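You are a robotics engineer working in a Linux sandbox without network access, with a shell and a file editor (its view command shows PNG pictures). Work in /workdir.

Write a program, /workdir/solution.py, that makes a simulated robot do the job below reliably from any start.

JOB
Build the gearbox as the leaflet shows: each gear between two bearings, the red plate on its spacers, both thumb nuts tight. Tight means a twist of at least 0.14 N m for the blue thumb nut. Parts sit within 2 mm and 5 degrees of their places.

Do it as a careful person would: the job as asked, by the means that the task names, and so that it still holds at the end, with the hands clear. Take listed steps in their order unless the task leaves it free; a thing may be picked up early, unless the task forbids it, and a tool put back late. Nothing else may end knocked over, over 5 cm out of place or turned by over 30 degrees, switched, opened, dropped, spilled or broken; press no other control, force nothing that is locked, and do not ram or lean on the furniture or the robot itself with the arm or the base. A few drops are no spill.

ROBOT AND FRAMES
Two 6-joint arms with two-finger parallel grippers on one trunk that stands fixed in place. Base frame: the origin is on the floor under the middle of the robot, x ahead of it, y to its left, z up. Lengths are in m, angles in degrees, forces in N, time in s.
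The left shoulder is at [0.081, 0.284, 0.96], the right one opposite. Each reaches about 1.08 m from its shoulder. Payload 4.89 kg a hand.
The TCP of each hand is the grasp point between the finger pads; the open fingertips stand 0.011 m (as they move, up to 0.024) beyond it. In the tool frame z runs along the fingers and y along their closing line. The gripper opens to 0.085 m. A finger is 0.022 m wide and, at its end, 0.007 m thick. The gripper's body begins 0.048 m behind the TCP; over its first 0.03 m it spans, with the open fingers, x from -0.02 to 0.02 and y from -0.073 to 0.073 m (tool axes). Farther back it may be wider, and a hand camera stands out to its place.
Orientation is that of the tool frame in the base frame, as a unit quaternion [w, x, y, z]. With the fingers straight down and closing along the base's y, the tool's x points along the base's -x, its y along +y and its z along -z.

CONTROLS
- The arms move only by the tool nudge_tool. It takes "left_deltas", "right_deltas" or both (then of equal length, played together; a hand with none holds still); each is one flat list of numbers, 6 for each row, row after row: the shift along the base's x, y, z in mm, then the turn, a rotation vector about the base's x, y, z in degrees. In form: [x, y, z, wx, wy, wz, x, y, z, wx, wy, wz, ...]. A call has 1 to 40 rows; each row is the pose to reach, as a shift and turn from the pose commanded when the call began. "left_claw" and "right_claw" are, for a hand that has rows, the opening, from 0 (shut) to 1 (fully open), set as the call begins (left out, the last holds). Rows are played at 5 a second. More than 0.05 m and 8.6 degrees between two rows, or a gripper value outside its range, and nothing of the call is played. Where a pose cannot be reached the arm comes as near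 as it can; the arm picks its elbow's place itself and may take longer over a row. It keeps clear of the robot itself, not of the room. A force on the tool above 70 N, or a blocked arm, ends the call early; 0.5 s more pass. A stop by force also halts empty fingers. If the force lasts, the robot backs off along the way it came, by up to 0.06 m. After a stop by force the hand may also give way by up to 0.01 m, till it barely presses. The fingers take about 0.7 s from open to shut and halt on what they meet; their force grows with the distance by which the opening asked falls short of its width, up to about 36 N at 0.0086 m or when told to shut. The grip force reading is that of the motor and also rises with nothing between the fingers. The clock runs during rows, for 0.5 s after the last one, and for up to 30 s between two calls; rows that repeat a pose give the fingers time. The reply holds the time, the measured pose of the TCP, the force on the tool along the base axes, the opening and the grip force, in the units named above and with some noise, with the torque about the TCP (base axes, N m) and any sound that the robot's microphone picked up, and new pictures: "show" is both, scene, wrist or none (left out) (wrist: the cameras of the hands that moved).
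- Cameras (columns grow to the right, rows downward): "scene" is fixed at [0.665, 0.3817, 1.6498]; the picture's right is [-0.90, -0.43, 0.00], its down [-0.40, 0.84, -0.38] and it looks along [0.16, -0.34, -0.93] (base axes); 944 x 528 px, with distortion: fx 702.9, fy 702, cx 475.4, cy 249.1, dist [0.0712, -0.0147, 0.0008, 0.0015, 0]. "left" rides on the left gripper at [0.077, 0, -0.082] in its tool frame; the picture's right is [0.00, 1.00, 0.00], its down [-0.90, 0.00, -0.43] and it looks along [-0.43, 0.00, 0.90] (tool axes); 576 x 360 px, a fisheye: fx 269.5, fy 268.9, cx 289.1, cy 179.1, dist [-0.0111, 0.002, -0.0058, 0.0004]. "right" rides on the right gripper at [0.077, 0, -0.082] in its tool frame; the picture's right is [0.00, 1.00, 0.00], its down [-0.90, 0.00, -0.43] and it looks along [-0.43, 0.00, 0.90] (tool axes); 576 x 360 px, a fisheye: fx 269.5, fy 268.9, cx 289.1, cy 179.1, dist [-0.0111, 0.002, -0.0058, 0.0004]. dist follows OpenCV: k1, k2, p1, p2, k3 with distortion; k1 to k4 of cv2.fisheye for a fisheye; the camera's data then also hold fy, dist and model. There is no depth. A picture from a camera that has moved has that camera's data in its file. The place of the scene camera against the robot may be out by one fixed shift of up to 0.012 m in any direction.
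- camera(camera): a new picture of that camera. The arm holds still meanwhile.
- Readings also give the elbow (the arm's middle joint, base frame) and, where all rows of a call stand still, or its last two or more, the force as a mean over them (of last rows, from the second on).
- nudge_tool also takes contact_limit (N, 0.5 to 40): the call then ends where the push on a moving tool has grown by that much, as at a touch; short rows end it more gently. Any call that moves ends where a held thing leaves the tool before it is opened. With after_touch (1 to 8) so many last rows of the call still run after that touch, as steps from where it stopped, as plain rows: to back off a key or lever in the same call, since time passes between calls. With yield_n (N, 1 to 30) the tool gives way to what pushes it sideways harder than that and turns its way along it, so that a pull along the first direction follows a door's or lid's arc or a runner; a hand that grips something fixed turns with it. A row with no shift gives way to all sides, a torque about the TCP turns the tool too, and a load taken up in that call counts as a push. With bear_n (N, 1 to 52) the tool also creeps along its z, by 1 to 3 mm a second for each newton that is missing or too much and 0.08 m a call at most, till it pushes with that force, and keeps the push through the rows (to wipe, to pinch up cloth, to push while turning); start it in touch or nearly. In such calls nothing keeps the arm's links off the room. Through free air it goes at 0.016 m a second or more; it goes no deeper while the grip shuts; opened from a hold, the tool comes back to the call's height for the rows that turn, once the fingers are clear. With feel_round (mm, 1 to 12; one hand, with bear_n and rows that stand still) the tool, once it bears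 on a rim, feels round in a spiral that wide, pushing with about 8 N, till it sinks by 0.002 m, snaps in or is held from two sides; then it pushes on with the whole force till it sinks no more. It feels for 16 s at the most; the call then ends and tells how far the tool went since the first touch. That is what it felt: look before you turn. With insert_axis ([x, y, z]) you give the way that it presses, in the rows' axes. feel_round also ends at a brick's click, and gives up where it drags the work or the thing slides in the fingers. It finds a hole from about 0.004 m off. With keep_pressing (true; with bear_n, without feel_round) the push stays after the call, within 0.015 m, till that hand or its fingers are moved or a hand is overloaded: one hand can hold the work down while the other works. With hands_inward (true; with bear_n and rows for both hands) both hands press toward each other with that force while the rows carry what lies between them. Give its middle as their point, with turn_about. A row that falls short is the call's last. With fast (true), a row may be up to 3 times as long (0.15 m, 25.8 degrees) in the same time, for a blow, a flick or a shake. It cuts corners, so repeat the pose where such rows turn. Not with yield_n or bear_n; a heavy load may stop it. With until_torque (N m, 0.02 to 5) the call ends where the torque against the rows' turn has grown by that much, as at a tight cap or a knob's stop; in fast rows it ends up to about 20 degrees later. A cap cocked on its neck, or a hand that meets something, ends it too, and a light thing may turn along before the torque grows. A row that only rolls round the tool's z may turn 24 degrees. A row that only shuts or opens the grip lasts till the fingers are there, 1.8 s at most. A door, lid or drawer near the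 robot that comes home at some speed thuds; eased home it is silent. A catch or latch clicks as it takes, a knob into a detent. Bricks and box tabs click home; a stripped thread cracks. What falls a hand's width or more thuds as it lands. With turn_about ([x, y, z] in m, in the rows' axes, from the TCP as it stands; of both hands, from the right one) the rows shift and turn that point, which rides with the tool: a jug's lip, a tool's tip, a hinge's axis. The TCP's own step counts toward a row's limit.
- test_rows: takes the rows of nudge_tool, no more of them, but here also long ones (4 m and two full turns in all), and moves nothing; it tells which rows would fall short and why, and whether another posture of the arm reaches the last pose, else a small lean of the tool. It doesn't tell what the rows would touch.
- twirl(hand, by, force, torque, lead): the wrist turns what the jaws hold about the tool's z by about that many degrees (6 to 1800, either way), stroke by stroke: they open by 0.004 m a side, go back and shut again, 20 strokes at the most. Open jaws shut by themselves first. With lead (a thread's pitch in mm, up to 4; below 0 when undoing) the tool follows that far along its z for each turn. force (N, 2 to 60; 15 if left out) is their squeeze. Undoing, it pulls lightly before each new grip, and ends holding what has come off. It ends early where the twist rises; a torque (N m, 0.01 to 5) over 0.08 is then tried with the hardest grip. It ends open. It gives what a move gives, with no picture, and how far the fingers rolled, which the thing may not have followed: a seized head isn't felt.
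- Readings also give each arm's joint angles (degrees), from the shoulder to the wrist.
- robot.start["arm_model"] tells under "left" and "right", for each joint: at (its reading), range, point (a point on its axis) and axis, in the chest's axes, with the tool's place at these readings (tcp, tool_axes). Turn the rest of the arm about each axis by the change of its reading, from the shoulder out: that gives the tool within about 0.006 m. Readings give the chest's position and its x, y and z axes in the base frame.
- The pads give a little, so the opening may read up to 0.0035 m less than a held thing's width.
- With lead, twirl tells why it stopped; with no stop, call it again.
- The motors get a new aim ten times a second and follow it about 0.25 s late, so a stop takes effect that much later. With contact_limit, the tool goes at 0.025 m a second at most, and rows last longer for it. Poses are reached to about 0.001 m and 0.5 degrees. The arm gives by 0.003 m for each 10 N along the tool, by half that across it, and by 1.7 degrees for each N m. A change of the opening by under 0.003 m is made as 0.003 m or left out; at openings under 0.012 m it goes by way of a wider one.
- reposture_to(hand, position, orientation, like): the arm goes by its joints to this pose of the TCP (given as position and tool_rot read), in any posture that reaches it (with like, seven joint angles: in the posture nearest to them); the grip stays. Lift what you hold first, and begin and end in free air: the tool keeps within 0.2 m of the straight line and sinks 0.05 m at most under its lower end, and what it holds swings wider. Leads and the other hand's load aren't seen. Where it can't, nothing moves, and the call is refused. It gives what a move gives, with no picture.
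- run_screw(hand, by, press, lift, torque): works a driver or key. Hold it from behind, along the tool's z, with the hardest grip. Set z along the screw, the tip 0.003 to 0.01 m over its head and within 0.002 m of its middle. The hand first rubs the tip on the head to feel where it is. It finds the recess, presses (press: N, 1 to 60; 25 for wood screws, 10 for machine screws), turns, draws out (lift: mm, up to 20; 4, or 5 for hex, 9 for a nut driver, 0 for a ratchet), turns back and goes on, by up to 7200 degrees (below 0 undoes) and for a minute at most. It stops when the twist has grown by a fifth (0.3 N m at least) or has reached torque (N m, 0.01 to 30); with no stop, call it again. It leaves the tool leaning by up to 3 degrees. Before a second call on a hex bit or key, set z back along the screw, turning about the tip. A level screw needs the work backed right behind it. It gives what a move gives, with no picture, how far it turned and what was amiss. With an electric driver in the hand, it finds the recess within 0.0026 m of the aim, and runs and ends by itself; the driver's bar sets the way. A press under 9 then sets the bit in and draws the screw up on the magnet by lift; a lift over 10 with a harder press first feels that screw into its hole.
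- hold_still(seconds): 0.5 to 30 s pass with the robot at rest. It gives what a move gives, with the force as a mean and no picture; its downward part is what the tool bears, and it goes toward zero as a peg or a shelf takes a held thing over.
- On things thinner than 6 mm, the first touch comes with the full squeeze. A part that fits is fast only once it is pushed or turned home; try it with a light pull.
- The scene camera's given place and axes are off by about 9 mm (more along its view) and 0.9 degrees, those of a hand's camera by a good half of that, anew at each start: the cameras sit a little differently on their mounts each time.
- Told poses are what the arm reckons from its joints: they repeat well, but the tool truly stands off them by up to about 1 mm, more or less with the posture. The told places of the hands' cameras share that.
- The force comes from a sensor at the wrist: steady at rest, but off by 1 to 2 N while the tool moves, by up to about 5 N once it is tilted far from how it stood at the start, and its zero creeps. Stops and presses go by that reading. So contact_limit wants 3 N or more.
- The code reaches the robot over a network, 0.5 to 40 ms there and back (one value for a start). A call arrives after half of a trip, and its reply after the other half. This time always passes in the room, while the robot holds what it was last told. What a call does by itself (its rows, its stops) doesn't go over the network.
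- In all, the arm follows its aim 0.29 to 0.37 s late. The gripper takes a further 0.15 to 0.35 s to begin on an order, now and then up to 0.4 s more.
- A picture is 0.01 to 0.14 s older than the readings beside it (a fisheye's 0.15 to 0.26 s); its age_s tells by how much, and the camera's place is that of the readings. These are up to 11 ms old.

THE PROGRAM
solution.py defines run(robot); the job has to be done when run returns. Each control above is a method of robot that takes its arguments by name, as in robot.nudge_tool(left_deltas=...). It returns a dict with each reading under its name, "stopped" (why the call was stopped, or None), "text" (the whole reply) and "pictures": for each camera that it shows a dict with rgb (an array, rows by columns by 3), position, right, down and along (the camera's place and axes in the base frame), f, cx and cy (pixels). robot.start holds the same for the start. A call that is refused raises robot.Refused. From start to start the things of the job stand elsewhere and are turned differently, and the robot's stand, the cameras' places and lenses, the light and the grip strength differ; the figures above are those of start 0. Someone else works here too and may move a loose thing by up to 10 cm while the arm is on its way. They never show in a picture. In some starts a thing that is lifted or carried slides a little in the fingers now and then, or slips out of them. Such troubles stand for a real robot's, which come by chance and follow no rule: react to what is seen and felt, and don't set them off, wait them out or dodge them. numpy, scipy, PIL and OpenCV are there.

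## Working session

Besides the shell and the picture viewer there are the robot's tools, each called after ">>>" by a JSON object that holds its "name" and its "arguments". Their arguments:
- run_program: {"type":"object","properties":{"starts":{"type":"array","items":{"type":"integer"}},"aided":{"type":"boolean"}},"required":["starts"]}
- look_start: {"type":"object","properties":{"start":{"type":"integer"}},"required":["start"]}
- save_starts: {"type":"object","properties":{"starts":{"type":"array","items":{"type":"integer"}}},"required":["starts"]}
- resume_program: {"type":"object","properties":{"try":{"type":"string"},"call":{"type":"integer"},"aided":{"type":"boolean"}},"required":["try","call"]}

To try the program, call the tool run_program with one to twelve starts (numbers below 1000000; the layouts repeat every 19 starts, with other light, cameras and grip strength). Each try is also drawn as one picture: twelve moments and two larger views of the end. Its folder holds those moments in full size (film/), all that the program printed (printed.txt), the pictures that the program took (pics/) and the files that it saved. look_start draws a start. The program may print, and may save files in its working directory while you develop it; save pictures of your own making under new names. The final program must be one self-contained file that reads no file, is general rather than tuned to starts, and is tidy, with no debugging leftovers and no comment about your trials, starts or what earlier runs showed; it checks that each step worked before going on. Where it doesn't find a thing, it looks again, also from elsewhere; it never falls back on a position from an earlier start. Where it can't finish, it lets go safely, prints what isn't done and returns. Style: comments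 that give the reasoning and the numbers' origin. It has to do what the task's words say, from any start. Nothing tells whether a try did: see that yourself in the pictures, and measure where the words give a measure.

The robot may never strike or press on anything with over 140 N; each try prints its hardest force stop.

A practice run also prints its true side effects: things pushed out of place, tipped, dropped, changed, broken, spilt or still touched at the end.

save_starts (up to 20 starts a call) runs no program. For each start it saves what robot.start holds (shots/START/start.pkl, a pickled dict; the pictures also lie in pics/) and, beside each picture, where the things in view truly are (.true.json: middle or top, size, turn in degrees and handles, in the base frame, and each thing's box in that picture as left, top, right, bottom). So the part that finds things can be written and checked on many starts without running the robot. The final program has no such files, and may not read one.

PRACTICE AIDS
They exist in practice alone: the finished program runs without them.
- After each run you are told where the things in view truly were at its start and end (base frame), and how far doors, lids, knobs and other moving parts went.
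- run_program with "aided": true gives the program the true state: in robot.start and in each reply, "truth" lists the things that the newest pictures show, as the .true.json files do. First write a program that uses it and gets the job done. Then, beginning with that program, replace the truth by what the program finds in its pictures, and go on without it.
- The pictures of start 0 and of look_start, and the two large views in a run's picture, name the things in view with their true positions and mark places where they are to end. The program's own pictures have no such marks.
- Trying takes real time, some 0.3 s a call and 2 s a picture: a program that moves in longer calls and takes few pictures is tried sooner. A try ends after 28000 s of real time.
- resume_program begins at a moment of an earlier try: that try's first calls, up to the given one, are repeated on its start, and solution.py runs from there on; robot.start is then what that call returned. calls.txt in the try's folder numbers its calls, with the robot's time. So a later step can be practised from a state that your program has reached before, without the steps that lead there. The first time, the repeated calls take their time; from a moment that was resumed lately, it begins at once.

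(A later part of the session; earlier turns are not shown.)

```bash
cd /workdir; cat /tmp/bash_jobs.1000/807864f19022/rc 2>/dev/null; cat search_b.txt | tail -80; ls; diff main.py good/v2.py
```

```text
013_start3_073   mg  [ 11 120   7]    tilt  34 true 0.90/0.00 false 0.48/0.00 listed 6s
022_start6_070   sb  [ 8 13  4]       tilt   0 true 0.71/0.00 false 0.30/0.00 LOST 4s
022_start6_070   sb  [10 46  4]       tilt   0 true 0.95/0.00 false 0.30/0.00 listed 4s
022_start6_070   lb  [  4 -33   4]    tilt   0 true 0.00/0.00 false 0.17/0.00 LOST 3s
022_start6_091   sb  [ 3 46  4]       tilt   0 true 0.92/0.00 false 0.38/0.00 listed 3s
022_start9_098   lg  [  28 -221    8] tilt  26 true 0.96/0.00 false 0.31/0.00 listed 6s
024_start19_124  sg  [ 99 148   4]    tilt  46 true 0.85/0.00 false 0.34/0.00 listed 4s
024_start20_087  mg  [144 200  -1]    tilt  35 true 0.86/0.00 false 0.45/0.00 listed 6s
024_start28_058  sb  [-21  40   7]    tilt  15 true 0.96/0.00 false 0.29/0.00 listed 2s
024_start6_160   sb  [-30  87   2]    tilt  41 true 0.79/0.00 false 0.45/0.00 listed 3s
026_start10_086  sb  [-19  94   1]    tilt  33 true 0.89/0.00 false 0.37/0.00 listed 3s
026_start10_152  sg  [-13 160   6]    tilt  90 true 0.84/0.00 false 0.49/0.51 listed 28s
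026_start10_180  sg  [-23 141   5]    tilt  46 true 0.90/0.00 false 0.24/0.00 listed 4s
026_start10_208  sg  [-83  12   6]    tilt  90 true 0.73/0.00 false 0.37/0.38 listed 27s
026_start11_071  sb  [-2 44  8]       tilt  21 true 0.00/0.00 false 0.59/0.00 LOST 2s
026_start12_075  sb  [-18  86   4]    tilt   0 true 0.86/0.00 false 0.44/0.00 listed 4s
026_start12_348  tn  [74 63 -3]       tilt 180 true 0.93/0.00 false 0.34/0.00 listed 6s
026_start1_114   mg  [63 20  7]       tilt 146 true 0.95/0.00 false 0.41/0.00 listed 7s
026_start1_168   lg  [ 91 -45   8]    tilt 154 true 0.79/0.00 false 0.31/0.00 listed 6s
026_start1_236   lb  [  7 -69  14]    tilt  90 true 0.51/0.52 false 0.32/0.00 listed 23s
026_start3_138   sg  [ 15 100   8]    tilt   0 true 1.00/0.00 false 0.32/0.00 listed 3s
026_start4_097   mg  [35 95 10]       tilt  49 true 0.91/0.00 false 0.51/0.00 listed 5s
026_start4_191   lg  [  80 -105    9] tilt 154 true 1.02/0.00 false 0.35/0.00 listed 5s
026_start4_232   lb  [ -4 -61  24]    tilt  13 true 0.97/0.00 false 0.31/0.00 listed 3s
026_start5_110   mg  [21 36 17]       tilt  49 true 0.65/0.69 false 0.62/0.46 listed 48s
026_start6_072   sb  [-36  85   1]    tilt  32 true 0.94/0.00 false 0.41/0.00 listed 4s
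026_start6_192   sb  [ 0 12 33]       tilt  30 true 0.55/0.00 false 0.31/0.27 listed 21s
026_start6_369   s   [ 6 67  7]       tilt  91 true 0.61/0.64 false 0.51/0.00 listed 15s
026_start6_395   s   [13 64  7]       tilt  90 true 0.54/0.39 false 0.66/0.38 listed 15s
026_start7_047   lb  [-13 -58   6]    tilt  11 true 0.89/0.00 false 0.28/0.00 listed 4s
026_start7_072   lb  [-25 -80   4]    tilt   0 true 0.92/0.00 false 0.39/0.00 listed 3s
026_start7_164   mg  [69 19  7]       tilt 146 true 1.01/0.00 false 0.47/0.00 listed 5s
026_start7_252   mg  [100  26   7]    tilt  34 true 1.01/0.00 false 0.58/0.00 listed 6s
026_start7_252   tn  [104  56   3]    tilt  90 true 0.71/0.00 false 0.65/0.48 listed 42s
026_start8_140   mg  [28 93  8]       tilt   0 true 1.19/0.00 false 0.49/0.00 listed 4s
026_start8_181   sg  [ 16 178   6]    tilt  90 true 0.91/0.00 false 0.38/0.00 listed 13s
026_start8_310   s   [-69 -87  -2]    tilt  90 true 1.05/0.00 false 0.56/0.00 listed 9s
026_start9_088   sg  [ 11 175   5]    tilt  46 true 0.99/0.00 false 0.31/0.00 listed 4s
026_start9_116   sg  [ 24 127   6]    tilt  90 true 0.85/0.00 false 0.31/0.00 listed 4s
026_start9_213   sb  [-1 20 33]       tilt  43 true 0.53/0.83 false 0.41/0.28 listed 18s
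026_start9_323   sb  [-87  52   1]    tilt 150 true 0.83/0.00 false 0.46/0.39 listed 22s
027_start10_100  sb  [-15  83   4]    tilt   0 true 0.95/0.00 false 0.48/0.00 listed 2s
027_start10_124  sb  [-9 95  0]       tilt  28 true 0.92/0.00 false 0.32/0.00 listed 3s
027_start11_119  sb  [-27  74   5]    tilt   0 true 1.03/0.00 false 0.38/0.00 listed 2s
027_start11_143  sb  [-26  72   5]    tilt   0 true 1.00/0.00 false 0.35/0.00 listed 3s
027_start11_167  sb  [-23  77   5]    tilt   0 true 0.99/0.00 false 0.52/0.00 listed 2s
027_start11_220  sg  [ 25 187   6]    tilt  46 true 1.07/0.00 false 0.40/0.00 listed 4s
027_start11_275  lb  [-18 -97   2]    tilt  23 true 1.04/0.00 false 0.37/0.00 listed 3s
027_start11_331  sb  [-29  92   1]    tilt  27 true 1.03/0.00 false 0.54/0.00 listed 3s
027_start11_437  tn  [72 23 -2]       tilt 180 true 1.03/0.00 false 0.36/0.00 listed 6s
027_start11_481  tn  [-117    2    3] tilt  43 true 0.96/0.00 false 0.41/0.00 listed 6s
027_start12_164  lg  [163  33   0]    tilt 154 true 0.77/0.00 false 0.23/0.00 listed 5s
027_start12_191  lg  [131 -25   0]    tilt 154 true 0.70/0.00 false 0.56/0.18 listed 46s
027_start12_218  lg  [119  39   6]    tilt 134 true 0.45/0.00 false 0.45/0.18 listed 47s
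027_start12_289  sb  [28 92  1]       tilt  31 true 0.88/0.00 false 0.25/0.00 listed 3s
027_start12_317  sb  [15 76  4]       tilt   0 true 0.78/0.00 false 0.49/0.00 listed 3s
027_start1_086   mg  [ 26 107   7]    tilt 146 true 0.99/0.00 false 0.34/0.00 listed 7s
027_start1_126   sg  [129 196  -3]    tilt  46 true 1.07/0.00 false 0.32/0.00 listed 4s
027_start2_090   sb  [-17  74   4]    tilt 180 true 0.99/0.00 false 0.35/0.00 listed 2s
027_start2_138   sb  [-16  68   4]    tilt 180 true 0.95/0.00 false 0.32/0.00 listed 3s
027_start2_162   sb  [-17  64   4]    tilt 180 true 1.00/0.00 false 0.38/0.00 listed 2s
027_start2_210   sb  [-19  69   4]    tilt 180 true 0.95/0.00 false 0.34/0.00 listed 3s
027_start2_235   sb  [-21  65   4]    tilt 180 true 0.96/0.00 false 0.48/0.00 listed 2s
027_start2_305   sb  [-17  63   4]    tilt 180 true 0.94/0.00 false 0.44/0.00 listed 2s
027_start2_330   sb  [-20  69   4]    tilt 180 true 0.94/0.00 false 0.36/0.00 listed 2s
__pycache__
bites.txt
build.sh
cal1.pkl
cal1.py
cal1b.py
cal2.py
cal3.py
collect_main.py
collect_solution.py
data.py
dev.py
devrun.py
drops
drops_a.txt
drops_found.pkl
drops_true.pkl
dropset.py
ed.py
frozen
good
logs.py
main.py
mk_drops.py
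mk_nuts.py
mk_true.py
mkdev.sh
mont.py
mounts.pkl
nuts.pkl
pics
runs
search_b.txt
shots
solution.py
src
src_v1
start0
t1.py
t_avg.py
t_bite.py
t_cal.py
t_close.py
t_dbg.py
t_drift.py
t_drops.py
t_feat.py
t_feels.py
t_find.py
t_flat.py
t_hard.py
t_home.py
t_insp.py
t_insp2.py
t_last.py
t_leaf.py
t_leaf2.py
t_leaf3.py
t_mg.py
t_miss.py
t_nuts.py
t_nuts2.py
t_pecks.py
t_pics.py
t_plan.py
t_plate.py
t_rad.py
t_rescue.py
t_s20.py
t_search.py
t_slips.py
t_survey.py
t_tmp.py
v
xlib.py
221,224c221,224
<     def wiped(self, things):
<         """The same view, less the edges that these things account for, so that nothing else is
<         made of them."""
<         view, free = copy.copy(self), np.ones_like(self.clear)
---
>     def erase(self, things):
>         """Wipe out the edges that these things account for, so that nothing else is made of them.
>         Whatever lies on top of them keeps its edges."""
>         free = np.ones_like(self.clear)
229,231c229,230
<         kept = np.tile(free, (ANY + 1, 1))[..., None]
<         view.sharp, view.soft = self.sharp * kept, self.soft * kept
<         return view
---
>         gone = np.tile(free, (ANY + 1, 1)) == 0
>         self.sharp[gone] = self.soft[gone] = 0
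930c929
<     + [Step(kind, SHAFTS[size], 30, 7, 2, ((4, 2.5), (2, 2.3))) for size, kind in BEARINGS.items()]
---
>     + [Step(kind, SHAFTS[size], 30, 7, 3, ((4, 2.5), (2, 2.3))) for size, kind in BEARINGS.items()]
1200c1199
<         parts, wiped = [*self.built(), *self.loose], views
---
>         parts = [*self.built(), *self.loose]
1202,1203c1201,1203
<             wiped = [view.wiped(parts) for view in wiped]
<             parts = self.search(views, wiped, kind, wanted[kind])
---
>             for view in views:
>                 view.erase(parts)
>             parts = self.search(views, kind, wanted[kind])
1217,1219c1217,1218
<     def search(self, whole, wiped, kind, count):
<         """The likeliest parts of a kind, on the board or up to 14 cm off it.  The views come whole,
<         and with the known things wiped out."""
---
>     def search(self, views, kind, count):
>         """The likeliest parts of a kind, on the board or up to 14 cm off it."""
1221,1225c1220,1222
<         # Dropped on the gearbox, it may be caught at any height and angle.  On top of it, it loses
<         # many of its edges by the wiping, but there its height tells it from what is built in.
<         stack = self.base.point(MM * grid(range(-30, 31, 60), range(-90, 91, 60), range(-4, 41, 4)))
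<         anyhow = UPRIGHT + leaning(40, 8) + LYING[:12:2]
<         tops, bare, finds = self.ground(), Terrain(self.board, []), []
---
>         # Dropped on the gearbox, it may be caught at any height and angle.
>         stack = self.base.point(MM * grid((-30, 30), range(-90, 91, 60), range(-4, 41, 4)))
>         bare, finds = Terrain(self.board, []), []
1227,1228c1224,1225
<         for views, frames, middles, ground in ((wiped, UPRIGHT, table, tops), (wiped, LYING[:12], table, tops),
<                                                (wiped, anyhow, stack, bare), (whole, anyhow, stack[::12], tops)):
---
>         for frames, middles, ground in ((UPRIGHT, table, self.ground()), (LYING[:12], table, self.ground()),
>                                         (UPRIGHT + leaning(40, 8) + LYING[:12:2], stack, bare)):
1234c1231
<                 if quality > 0.4 and (views is wiped or part.centre[2] > tops.height(part.centre)):
---
>                 if quality > 0.4:
```

```bash
cd /workdir; wc -l src/*.py; sed -n 1,420p src/50_job.py
```

```text
   92 src/00_head.py
  268 src/10_view.py
  309 src/20_kit.py
  244 src/30_arm.py
  133 src/40_plan.py
  549 src/50_job.py
 1595 total
# ---------------------------------------------------------------- the job

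# The most distinct parts are looked for first; what they cover is then left out of the pictures.
SEARCH_ORDER = (SMALL_GEAR, LARGE_BEARING, NUT, SMALL_BEARING, LARGE_GEAR, SPACER, MEDIUM_GEAR)
# Where to try again, in mm along the tool's x and y, when a part lands on a rim.  The pads centre
# it along y, so x is the more doubtful; the chamfers take up about 1 mm.
PECKS = ((0, 0), (-1, 0), (1, 0), (0, 1), (0, -1), (-2, 0), (2, 0), (-1, 1), (-1, -1), (1, 1), (1, -1))
# Grip force (N) against the twist to tighten with (N m).  That is over the 0.14 asked for by
# more than the sensor's error, under the 0.009 for each newton at which the fingers slip, and
# well under the 0.35 at which the whole loose gearbox turns along.
TWISTS = (20, 30), (0.17, 0.22)
PITCH, THREAD = 1 * MM, 6 * MM  # the posts' thread, and how far a nut runs down it
PATIENCE = 12  # tries at one step before giving up; three times as many troubles in the whole job


class Job:
    def __init__(self, robot):
        self.arms = [Arm(robot, "right"), Arm(robot, "left")]  # the one last used comes first
        self.board = self.base = self.first_base = self.leaflet = None
        self.loose = []  # parts that lie about, as last seen
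        self.doubts = collections.deque(maxlen=3)  # the last finds that a look or a grip did not bear out
        self.placed, self.tightened = [], []  # steps
        self.surveys = self.troubles = 0
        self.underway = False  # a part has been picked up, and is not yet known to be anywhere

    # ------------------------------------------------------------ what is where

    def goal(self, step):
        return Thing(step.kind, self.base.point(mm(0, step.y, step.z)), self.base.frame)

    def built(self, but=None):
        return [self.goal(step) for step in self.placed if step is not but]

    def ground(self):
        """What a loose part can rest on."""
        plates = [part for part in self.loose if part.kind is PLATE]
        return Terrain(self.board, [self.base, *self.built(), *plates])

    def terrain(self, but=None):
        """All that a hand has to keep clear of."""
        fixtures = Thing(FIXTURES, self.board.centre, self.board.frame)
        leaflet = self.leaflet or Thing(UNSEEN_LEAFLET, self.board.point(mm(165, 0, -8)), self.board.frame)
        return Terrain(self.board, [fixtures, leaflet, self.base, *self.built(),
                                    *(part for part in self.loose if part is not but)])

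    # ------------------------------------------------------------ getting about

    def route(self, arm, place, frame):
        """Stops to above a pose.  The other arm first makes room."""
        if arm is not self.arms[0]:
            self.park(self.arms[0])
            self.arms.reverse()
        return arm.route(self.terrain(), place, frame)

    def park(self, arm):
        """Back over the table's edge on its own side, clear of the other arm's work."""
        place = np.array([0.52, 0.35 * arm.side, 1.03])
        arm.go(*(arm.route(self.terrain(), place, DOWN) if self.base else [(place, DOWN)]))

    def view(self, arm, target, yaws, **options):
        """A picture of target from the first of the yaws that can be reached, in a list; or none."""
        pose = arm.viewpoint(self.terrain(), target, yaws, **options)
        opening = None if arm.held else FULL_OPENING
        return [arm.look(*self.route(arm, *pose), opening=opening)] if pose else []

    def side_view(self, arm, target, yaw, **options):
        """The same from a quarter turn round, whichever way the wrist has more room."""
        pan = arm.posture(target, DOWN)[0]
        yaws = sorted((yaw - np.pi / 2, yaw + np.pi / 2), key=lambda y: abs(wrap(y - pan)))
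        return self.view(arm, target, yaws, **options)

    def lift(self, arm, **options):
        """Straight up to the height at which hands travel."""
        arm.go(arm.lifted(arm.place, arm.frame, Terrain(self.board, []).floor), **options)

    def release(self, arm, opening):
        arm.grip(opening)
        arm.held = None
        self.lift(arm)

    # ------------------------------------------------------------ getting ready

    def prepare(self):
        """Find the board and the base plate, and calibrate both hands on that."""
        self.park(self.arms[1])
        arm = self.arms[0]
        for x, y in (0.72, -0.03), (0.70, -0.15), (0.66, 0.08):  # 0.35 m up, the camera sees it all
            view = arm.look((np.array([x, y, 1.02]), DOWN), opening=FULL_OPENING)
            self.board, _ = find_flat(view, BOARD, np.array([0.8, 0, BOARD_TOP]), (0.15, 0.25),
                                      np.arange(-30, 31, 1.5) * DEG, 3 * MM)
            self.base, score = find_flat(view, BASE, self.board.centre + BASE_THICKNESS * UP,
                                         (0.17, 0.25), np.arange(0, 360, 4) * DEG, 2 * MM)
            try:
                if score < 0.2:
                    raise Trouble("the base plate is not in sight")
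                self.base = self.first_base = self.calibrate(arm)
                break
            except Trouble as trouble:
                print("looking again:", trouble)
        else:
            raise Trouble("the base plate was not found")
        self.board, _ = find_flat(view, BOARD, np.r_[self.board.centre[:2], self.base.centre[2] - BASE_THICKNESS],
                                  (0.05, 0.05), yaw_of(self.board.frame) + np.arange(-3, 4) * DEG, 3 * MM)
        other = self.arms[1]
        self.persist(lambda: other.correct(self.base.centre - self.calibrate(other).centre))

    def calibrate(self, arm):
        """Calibrate the arm's camera.  Returns the base plate as that arm measures it."""
        target, quarter = self.base.centre, arm.side * np.pi / 2
        views = (self.view(arm, target, [-quarter], slant=20 * DEG)
                 + self.view(arm, target, [0.0], tilt=24 * DEG)
                 + self.view(arm, target, [quarter], slant=20 * DEG))
        told = arm.camera_at, arm.camera_axes
        base = calibrate(arm, views, self.base, felt=False)
        # Pictures leave the height a millimetre in doubt, so the shut fingers feel for it,
        # on a bare strip beside the pockets.
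        frame = tool_frame(yaw_of(base.frame) % np.pi - np.pi / 2)
        spot = min((base.point(mm(x, y, 0)) for x in (-27, 27) for y in (-45, 45)),
                   key=lambda spot: np.linalg.norm(spot - arm.shoulder)) + tip_reach(0) * UP
        arm.go(*self.route(arm, spot, frame), opening=0)
        arm.ease(spot + 8 * MM * UP, frame)
        rise = arm.feel(spot, frame)
        self.lift(arm)
        if abs(rise) > 3.5 * MM:
            raise Trouble("the base plate was not felt where it was seen")
        arm.camera_at, arm.camera_axes = told
        return calibrate(arm, views, Thing(BASE, base.centre + rise * UP, base.frame), felt=True)

    # ------------------------------------------------------------ looking

    def survey(self):
        """Photograph the board and its surroundings, each time from another side, and list the parts."""
        yaw = (0, 50, -50)[self.surveys % 3] * DEG
        self.surveys += 1
        views = []
        for arm in list(self.arms):
            for x, y in (-130, 80), (0, 80), (120, 80), (120, 240), (0, 240), (-130, 240):
                views += self.view(arm, self.board.point(mm(x, y * arm.side, 0)), [yaw, 0.0],
                                   distance=0.22, slant=12 * DEG)
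        self.recognise(views)

    def recognise(self, views):
        """List the parts that are still to be built in."""
        wanted = collections.Counter(step.kind for step in STEPS if step not in self.placed)
        self.board = Thing(BOARD, *refine(views, BOARD, self.board.centre, self.board.frame, FLAT))
        self.leaflet = self.leaflet or self.find_leaflet(views)
        self.loose = []
        if wanted[PLATE]:
            finds = [find_flat(view, PLATE, self.board.centre + 17 * MM * UP, (0.2, 0.25),
                               np.arange(0, 360, 6) * DEG, 3 * MM)[0]
                     for view in nearest_views(views, self.board.centre)]
            plate = max(finds, key=lambda find: match(views, PLATE, find.centre, find.frame))
            self.loose.append(Thing(PLATE, *refine(views, PLATE, plate.centre, plate.frame, LEVEL)))
        parts, wiped = [*self.built(), *self.loose], views
        for kind in filter(wanted.get, SEARCH_ORDER):
            wiped = [view.wiped(parts) for view in wiped]
            parts = self.search(views, wiped, kind, wanted[kind])
            self.loose += parts

    def find_leaflet(self, views):
        """The leaflet behind the board, or None.  A dropped part may roll up to its foot."""
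        around, finds = self.board.point(mm(235, 0, -8)), []
        for view in nearest_views(views, around):
            foot, _ = find_flat(view, LEAFLET_FOOT, around, (0.08, 0.16),
                                yaw_of(self.board.frame) + np.arange(-18, 19) * DEG, 3 * MM)
            pose = refine(views, LEAFLET, foot.centre, foot.frame, FLAT, (8, 8, 6, 4, 3, 2, 1.5, 1))
            finds.append(Thing(LEAFLET, *pose))
        return max((find for find in finds if find.quality(views) > 0.55),
                   key=lambda find: find.quality(views), default=None)

    def search(self, whole, wiped, kind, count):
        """The likeliest parts of a kind, on the board or up to 14 cm off it.  The views come whole,
        and with the known things wiped out."""
        table = self.board.point(MM * grid(range(-210, 271, 60), range(-390, 391, 60), [-8]))
        # Dropped on the gearbox, it may be caught at any height and angle.  On top of it, it loses
        # many of its edges by the wiping, but there its height tells it from what is built in.
        stack = self.base.point(MM * grid(range(-30, 31, 60), range(-90, 91, 60), range(-4, 41, 4)))
        anyhow = UPRIGHT + leaning(40, 8) + LYING[:12:2]
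        tops, bare, finds = self.ground(), Terrain(self.board, []), []
        printed = Terrain(self.board, [self.leaflet] if self.leaflet else [])  # it shows parts too
        for views, frames, middles, ground in ((wiped, UPRIGHT, table, tops), (wiped, LYING[:12], table, tops),
                                               (wiped, anyhow, stack, bare), (whole, anyhow, stack[::12], tops)):
            spots = (spot for spot in candidates(views, kind, frames, middles, ground)
                     if printed.height(spot) < self.board.centre[2] + MM)
            for spot in itertools.islice(spots, count + 2):
                part, quality = locate(nearest_views(views, spot), kind, spot)
                part.belief = quality - self.doubt(part)
                if quality > 0.4 and (views is wiped or part.centre[2] > tops.height(part.centre)):
                    finds.append(part)
            best = []
            for part in sorted(finds, key=lambda part: -part.belief):
                if len(best) < count and not any(map(part.is_like, best)):
                    best.append(part)
            if sum(part.belief > 0.75 for part in best) == count:
                break
        return best

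    def doubt(self, part):
        """What speaks against a find: a let-down there before, the letters of the board's title,
        and a lying pose, whose straight outline fits many an edge."""
        return (0.25 * sum(map(part.is_like, self.doubts)) + 0.2 * part.is_over(self.board, *TITLE)
                + 0.1 * (tilt_of(part.frame) > 60 * DEG))

    def settle(self, views, part):
        """What a part rests on tells its height better than the pictures do.  It also tells which
        way up a nut is: from above both ways look much alike, but one stands 4 mm lower."""
        ground, ways = self.ground(), [part]
        if part.kind is NUT:
            ways.append(Thing(NUT, *refine(views, NUT, part.centre, part.squared().frame @ DOWN, FREE[:3])))
        hovers = np.array([way.floor()[2] - ground.height(way.centre) for way in ways])
        best = np.argmax([way.quality(views) for way in ways] - 0.06 * np.minimum(np.abs(hovers) / MM, 4))
        if abs(hovers[best]) < 1.5 * MM:
            ways[best].centre[2] -= hovers[best]
        return ways[best]

    def inspect(self, arm, part, yaw):
        """Measure a part from two sides, last from where it will be gripped."""
        views = self.side_view(arm, part.centre, yaw) + self.view(arm, part.centre, [yaw, 0.0])
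        if not views:
            raise Trouble(f"the {part.kind.name} can't be looked at")
        if part.kind is PLATE:
            yaws = yaw_of(part.frame) + (np.arange(-6, 7, 2)[:, None] + [0, 180]).ravel() * DEG
            seen, _ = find_flat(views[-1], PLATE, part.centre, (0.02, 0.02), yaws, MM)
            seen = Thing(PLATE, *refine(views, PLATE, seen.centre, seen.frame, FREE))
            if tilt_of(seen.frame) < 2 * DEG:
                seen.frame = turn(yaw_of(seen.frame) * UP)
        else:
            seen = self.settle(views, locate(views, part.kind, part.floor())[0])
        # A part that lies among others fits poorly, so in doubt the fingers decide.
        if seen.quality(views) < 0.48 or seen.quality(views[-1:]) < 0.3:
            self.doubts.append(part)
            raise Trouble(f"the {part.kind.name} is not where it was seen")
        return seen

    def track_base(self, arm, view):
        """The base plate lies loose, so it is measured anew before each part goes on: in this
        view, or else in one from higher up, where it is also searched for farther off."""
        covered = any(step.kind is PLATE for step in self.placed)
        marks, whole = (PLATE, PLATE) if covered else (BASE_MARKS, BASE)
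        rise = covered * PLATE_TOP * MM * UP
        cover = [part for part in self.built() if part.kind is NUT or not covered]

        def fit(view, centre, frame):
            view = view.without(cover + ([arm.in_hand()] if arm.held else []))
            seen = Thing(marks, *refine([view], marks, centre, frame, FLAT))
            return seen if seen.quality([view]) > 0.5 else None

        was = self.base.centre + rise, self.base.frame
        seen = fit(view, *was)
        for view in [] if seen else self.view(arm, was[0], [0.0], distance=0.24, slant=12 * DEG):
            yaws = yaw_of(self.base.frame) + np.arange(-40, 41, 2) * DEG
            rough, _ = find_flat(view, whole, was[0], (0.11, 0.11), yaws, 1.5 * MM)
            seen = fit(view, *was) or fit(view, rough.centre, rough.frame)
        if not seen:
            raise Trouble("the base plate is not seen")
        self.base = Thing(BASE, seen.centre - rise, seen.frame)

    def resight(self, arm, frame):
        """Track the base plate in a picture of its own, with the hand turned like frame."""
        for view in self.view(arm, self.base.centre + 20 * MM * UP, [yaw_and_swing(frame)[0], 0.0]):
            self.track_base(arm, view)

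    def is_home(self, step):
        """Whether a part is in its place.  One view will do for a part that was felt to go home;
        a dropped one has to be seen from two sides, level and at its height."""
        if step.kind in (SPACER, NUT):
            return self.is_on_post(step)
        arm, felt = self.arms[0], step in self.placed
        yaw, views = yaw_and_swing(arm.frame)[0], []
        for second in False, True:
            target = self.goal(step).centre
            more = self.side_view(arm, target, yaw) if second else self.view(arm, target, [yaw, 0.0])
            if more and felt:
                self.track_base(arm, more[0])
            goal, views = self.goal(step), views + more
            seen = Thing(step.kind, *refine(views, step.kind, goal.centre, goal.frame,
                                            FREE if len(views) > 1 else SLIDING))
            if ((felt or second) and seen.quality(views) > (0.45 if felt else 0.62)
                    and np.linalg.norm(seen.centre - goal.centre) < 2.5 * MM and tilt_of(seen.frame) < 8 * DEG):
                return True
        return False

    def is_on_post(self, step):
        """A spacer or nut is hard to see on its post, but plain to feel."""
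        arm, stance = self.upright_stance(step)
        try:
            return self.reach_for(arm, stance)
        except Trouble:  # it lies beside the post
            return False
        finally:
            self.release(arm, stance.opening)

    # ------------------------------------------------------------ handling

    def plan(self, step, part):
        """Straight to its place if one grip can do that.  Else to a free spot for a new grip:
        upright or, failing that, lying.  At worst the fingers disregard how it leans."""
        terrain, firm, awkward = self.terrain(but=part), firm_holds(step), awkward_holds(step)
        plan = best_plan(self.arms, terrain, firm, part, [self.goal(step)], True)
        for holds, thing in (firm, part), (awkward, part), (awkward, part.squared()):
            for frames in UPRIGHT, LYING[::6]:
                if plan.pick is NOWHERE:
                    rests = self.rests(part.kind, frames, terrain)
                    plan = best_plan(self.arms, terrain, holds, thing, rests, False)
        return plan

    def rests(self, kind, frames, terrain):
        """Where a part can be put aside.  The red plate goes back on its rails."""
        if kind is PLATE:
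            return [Thing(PLATE, self.board.point(mm(-85, 0, 17)), self.base.frame)]
        return [Thing(kind, spot + kind.rest_height(frame[:, 2]) * UP, frame)
                for spot in free_spots(self.arms, terrain, self.board) for frame in frames]

    def choose(self, step):
        """A part for this step and a plan for it, after a survey if none is known.  One that has
        fallen on the base plate comes first, as it is in the way; then the credible and handy ones."""
        if not any(part.kind is step.kind for part in self.loose):
            self.survey()
        plans = [(self.plan(step, part), part) for part in self.loose if part.kind is step.kind]
        if not plans:
            raise Trouble(f"no {step.kind.name} was found")
        return min(plans, key=lambda pair: (
            not pair[1].is_over(self.base, np.zeros(3), mm(40, 95)), pair[1].belief < 0.6,
            not pair[0].final, pair[0].cost))

    def first_stance(self, terrain, holds, thing, spare):
        """An arm and a pose for the first of the holds that can be had, rather with the arm in use."""
        for hold in holds:
            stances = [best_stance(arm, terrain, hold, thing, [spare]) for arm in self.arms]
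            better = int(stances[1].cost + 0.5 < stances[0].cost)
            if stances[better] is not NOWHERE:
                break
        return self.arms[better], stances[better]

    def upright_stance(self, step):
        """An arm and a pose to grip a part on a post, with the hand as upright as it can be."""
        terrain = Terrain(self.board, [self.base, *self.built(but=step)])
        leans = (0,) if step.kind is NUT else (0, -15, -30)  # a nut has to be turned about its axis
        holds = [hold_for(step.kind, lean, *step.grips[0]) for lean in leans]
        arm, stance = self.first_stance(terrain, holds, self.goal(step), 10 * MM)
        if stance is NOWHERE:
            raise Trouble(f"the {step.kind.name}'s place is out of reach")
        return arm, stance

    def dislodge(self, part):
        """Push a part that can't be gripped out of its corner, by a little over half its length:
        along or across the base plate, whichever way is free and lets the shut fingers in behind it,
        and rather towards the nearer shoulder."""
        terrain, corners = self.terrain(but=part), np.vstack(part.blocks()) - part.centre
        # Leaning fingers stay back a little, so that their lower corner clears the ground.
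        holds = [hold_for(SPOT, lean, -abs(lean) / 7, 0) for lean in (0, -15, 15, -30, 30, 45)]
        away = min((part.centre - arm.shoulder for arm in self.arms), key=np.linalg.norm)
        for way in sorted([*self.base.frame.T[:2], *-self.base.frame.T[:2]], key=away.dot):
            push = way * (np.max(-corners @ way) + 16 * MM)
            path = part.centre + np.linspace(0, push)
            gaps = terrain.gap(path[:, None] + 0.8 * corners, 0)  # shrunk, as it may graze things
            behind = Thing(SPOT, part.centre - push + (corners[:, 2].min() + 5 * MM) * UP, np.eye(3))
            arm, stance = self.first_stance(self.terrain(), holds, behind, 0.0)
            if stance is not NOWHERE and gaps.min() > gaps[0] - 2 * MM:
                arm.go(*self.route(arm, stance.place, stance.frame), opening=0)
                arm.ease(stance.place, stance.frame)
                arm.ease(stance.place + push, stance.frame)
                return arm.go((stance.place + push - 5 * MM * way, stance.frame))

    def reach_for(self, arm, stance):
        """Come straight down to the pose and shut the fingers.  Tells whether the part is in them."""
        arm.go(*self.route(arm, stance.place, stance.frame), opening=stance.opening)
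        arm.ease(stance.place, stance.frame)
        arm.go((stance.place, stance.frame), opening=0, settle=2)
        return arm.grips(stance.hold)

    def pick(self, plan, part):
        """Grip a part and ease it off its stand or peg.  What does not come freely is let go again."""
        arm, stance = plan.arm, plan.pick
        if not self.reach_for(arm, stance):
            self.doubts.append(part)
            raise Trouble(f"the fingers did not close on the {part.kind.name}")
        self.underway = True
        arm.ease(stance.place + 15 * MM * UP, stance.frame)
        arm.held = stance.hold
        self.loose.remove(part)

    def check_hold(self, arm, view):
        """Make sure that the part is still as it was gripped.  Pictures of a well held part are
        off by up to 1.3 mm and 8 degrees."""
        kind, expected = arm.held.kind, arm.in_hand()
        if not arm.grips(arm.held):
            raise Trouble(f"the {kind.name} slipped out of the fingers")
        seen = locate_held(view, expected)
        shift, swing = seen.centre - expected.centre, turn_between(seen.frame, expected.frame)
        if seen.quality([view]) > 0.45 and (np.linalg.norm(shift) > 2 * MM or np.linalg.norm(swing) > 11 * DEG):
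            arm.held = Thing(kind, (seen.centre - arm.place) @ arm.frame, arm.frame.T @ seen.frame)
            raise Trouble(f"the {kind.name} slid in the fingers")

    def fit(self, plan, step):
        """Take the held part to its place and let it down until it is felt to be home."""
        arm, put = plan.arm, plan.put
        view = arm.look(*self.route(arm, put.place, put.frame))
        self.check_hold(arm, view)
        if step.kind is not PLATE:  # which hides the base plate
            self.track_base(arm, view)
        frame = self.base.frame @ plan.goal.frame.T @ put.frame
        home = self.goal(step).centre - frame @ arm.held.centre
        if np.linalg.norm((home - arm.place)[:2]) > 4 * MM:
            arm.go(*self.route(arm, home, frame))
        for x, y in PECKS:
            place = home + (x * np.cross(frame[:, 1], UP) + y * frame[:, 1]) * MM
            arm.ease(place + (step.engage + 4) * MM * UP, frame)
            short = arm.feel(place, frame)
            if short < -4 * MM or not arm.grips(arm.held):
                break
            if short < max(step.slack * MM, put.early + 1.2 * MM):
                return self.release(arm, put.opening)
        raise Trouble(f"the {step.kind.name} did not go in")

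    def set_down(self, arm, put, rest):
        arm.go(*self.route(arm, put.place, put.frame))
        arm.feel(put.place, put.frame)
        self.loose.append(rest)
        self.release(arm, put.opening)
```

```bash
cd /workdir; sed -n 420,560p src/50_job.py; cat src/00_head.py
```

```text
        self.release(arm, put.opening)

    def put_aside(self, arm):
        """Stand the held part on a free spot; or, if that can't be done, lay it down as it hangs."""
        terrain = self.terrain()
        put, rest = min(((best_stance(arm, terrain, arm.held, rest, mm(7), mm(0, 2, 5, 12)), rest)
                         for rest in self.rests(arm.held.kind, UPRIGHT, terrain)), key=lambda pair: pair[0].cost)
        if put is NOWHERE:
            place = rest.centre - arm.frame @ arm.held.centre
            put = Stance(0, arm.held, place, arm.frame, arm.opening + 7 * MM, 0)
        self.set_down(arm, put, rest)

    def recover(self):
        """Empty the hand and raise it."""
        arm = self.arms[0]
        if arm.held:
            arm.grip(0)
            if arm.grips(arm.held):
                self.lift(arm, step=5 * MM)
                return self.put_aside(arm)
        self.release(arm, arm.opening + 7 * MM)

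    def persist(self, action):
        """Do something; after trouble start it again, trusting nothing that was seen before."""
        for attempt in range(PATIENCE):
            try:
                if attempt:
                    self.recover()
                    self.loose = []
                return action()
            except Trouble as trouble:
                print("trouble:", trouble)
                self.troubles += 1
                if self.troubles > 3 * PATIENCE:
                    break
        raise Trouble("it failed too often")

    # ------------------------------------------------------------ the steps

    def place(self, step):
        """Fetch a part and fit it, with new grips on the way if need be."""
        if self.underway:  # the last try may have shifted the base plate, or dropped the part home
            if step.kind is not PLATE:
                self.resight(self.arms[0], DOWN)
            if self.is_home(step):
                self.underway = False
                return self.placed.append(step)
        for _ in range(4):
            plan, part = self.choose(step)
            if step.kind is PLATE:
                self.resight(plan.arm, plan.put.frame)
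            seen = self.inspect(plan.arm, part, yaw_and_swing(plan.pick.frame)[0])
            self.loose[self.loose.index(part)] = seen
            plan = self.plan(step, seen)
            if plan.pick is NOWHERE:
                self.doubts.append(seen)
                self.dislodge(seen)
                raise Trouble(f"the {step.kind.name} could not be gripped as it lay")
            self.pick(plan, seen)
            if plan.final:
                break
            self.set_down(plan.arm, plan.put, plan.goal)
        else:
            raise Trouble(f"no grip takes the {step.kind.name} to its place")
        self.fit(plan, step)
        self.placed.append(step)
        if step.kind is not NUT and not self.is_home(step):  # a nut is felt for when it is tightened
            self.placed.remove(step)
            raise Trouble(f"the {step.kind.name} is not in its place")
        self.underway = False

    def grip_nut(self, step):
        """Grip a nut on its post with the hand upright.  Returns the arm, and how far the nut
        still is from the plate, which the shut fingers first feel on its top."""
        arm, stance = self.upright_stance(step)
        offset = stance.place - self.goal(step).centre
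        self.resight(arm, stance.frame)
        # The fingers drag the loose gearbox onto their axis, so they aim towards where it first stood.
        centre = self.goal(step).centre
        centre += np.clip(self.first_base.point(mm(0, step.y, step.z)) - centre, -1.5 * MM, 1.5 * MM)
        top = centre + (NUT.half + tip_reach(0)) * UP
        arm.go(*self.route(arm, top, stance.frame), opening=0)
        rise = arm.feel(top, stance.frame)
        self.lift(arm)
        if not self.reach_for(arm, stance._replace(place=centre + offset + rise * UP)):
            self.placed.remove(step)
            raise Trouble("the thumb nut is not on its post")
        return arm, THREAD + rise

    def tighten(self, step):
        """Screw a nut down.  It counts as tight when it is felt to be on the plate and then
        stands the twist once more."""
        stiff = False
        for _ in range(4):
            arm, left = self.grip_nut(step)
            down, twist = left < 1.5 * MM, float(np.interp(arm.squeeze, *TWISTS))
            if stiff and not down:  # it jammed on its way: back it off by a turn
                arm.screw(-1, PITCH)
            stiff = arm.screw(max(left / PITCH, 0) + 0.2, PITCH, torque=twist)
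            self.lift(arm)
            if down and stiff:
                return self.tightened.append(step)
        raise Trouble("the thumb nut did not screw down")

    def undone(self):
        """What is left to do, in order: a method and its step."""
        return ([(self.place, step) for step in STEPS if step not in self.placed]
                + [(self.tighten, step) for step in STEPS if step.kind is NUT and step not in self.tightened])

    def advance(self):
        method, step = self.undone()[0]
        method(step)


def run(robot):
    job = Job(robot)
    try:
        job.prepare()
        while job.undone():
            job.persist(job.advance)
    except Trouble as trouble:
        print("giving up:", trouble)
    try:
        if job.undone() and job.base:
            job.recover()
        job.park(job.arms[0])
    except Trouble as trouble:
        print("the hand could not be taken clear:", trouble)
    undone = [f"{method.__name__} {step.kind.name}" for method, step in job.undone()]
    print("not done: " + ", ".join(undone) if undone else "the gearbox is built")
"""Build the gearbox in the leaflet's order: lower bearings, gears, upper bearings,
spacers, red plate, thumb nuts.

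Each hand first calibrates its own camera on the base plate.  Every part is then found
by fitting its outline to close-up pictures, gripped in a way that a reach and clearance
model allows, checked in the hand, and let down until it is felt to be home.  Whenever a
check fails, the hand is emptied, the table is surveyed anew and the step starts again.
Lengths are in metres and angles in radians unless a name says otherwise.
"""
import collections
import copy
import functools
import itertools

import cv2
import numpy as np
from scipy.optimize import least_squares
from scipy.spatial.transform import Rotation

MM = 0.001
DEG = np.pi / 180
UP = np.array([0.0, 0.0, 1.0])


class Trouble(Exception):
    """A step did not work out; the text says how."""


# ---------------------------------------------------------------- geometry

DOWN = np.diag([-1.0, 1.0, -1.0])  # fingers straight down, camera towards the robot


def mm(*values):
    return MM * np.array(values, float)


def grid(*axes):
    """All combinations of the values on the axes, one to a row."""
    return np.array(list(itertools.product(*axes)), float)


def unit(v):
    return v / np.maximum(np.linalg.norm(v, axis=-1, keepdims=True), 1e-12)


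def turn(vector):
    """Rotation matrix of a rotation vector (or a stack of them)."""
    return Rotation.from_rotvec(vector).as_matrix()


def turn_between(a, b):
    """Rotation vector that takes orientation a to orientation b."""
    return Rotation.from_matrix(b @ a.T).as_rotvec()


def heading(angle):
    return np.stack([np.cos(angle), np.sin(angle), np.zeros_like(angle)], -1)


def wrap(angle):
    return (angle + np.pi) % (2 * np.pi) - np.pi


def swing_to(axis):
    """Rotation vector of the shortest turn from the vertical to this axis."""
    return unit(np.cross(UP, axis)) * np.arccos(np.clip(axis[2], -1, 1))


def carried(points, place, frame):
    """Points given in the tool frame, in the base frame, for one pose or a stack of them."""
    return place[..., None, :] + points @ np.swapaxes(frame, -1, -2)


def tilt_of(frame):
    """Angle between a part's axis and the vertical, whichever end is up."""
    return np.arccos(min(1.0, abs(frame[2, 2])))


def yaw_of(frame):
    return np.arctan2(frame[1, 0], frame[0, 0])


def tool_frame(yaw, swing=(0.0, 0.0, 0.0)):
    return turn(swing) @ turn(UP * yaw) @ DOWN


def yaw_and_swing(frame):
    swing = swing_to(-frame[:, 2])
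    return yaw_of(turn(-swing) @ frame @ DOWN), swing
```

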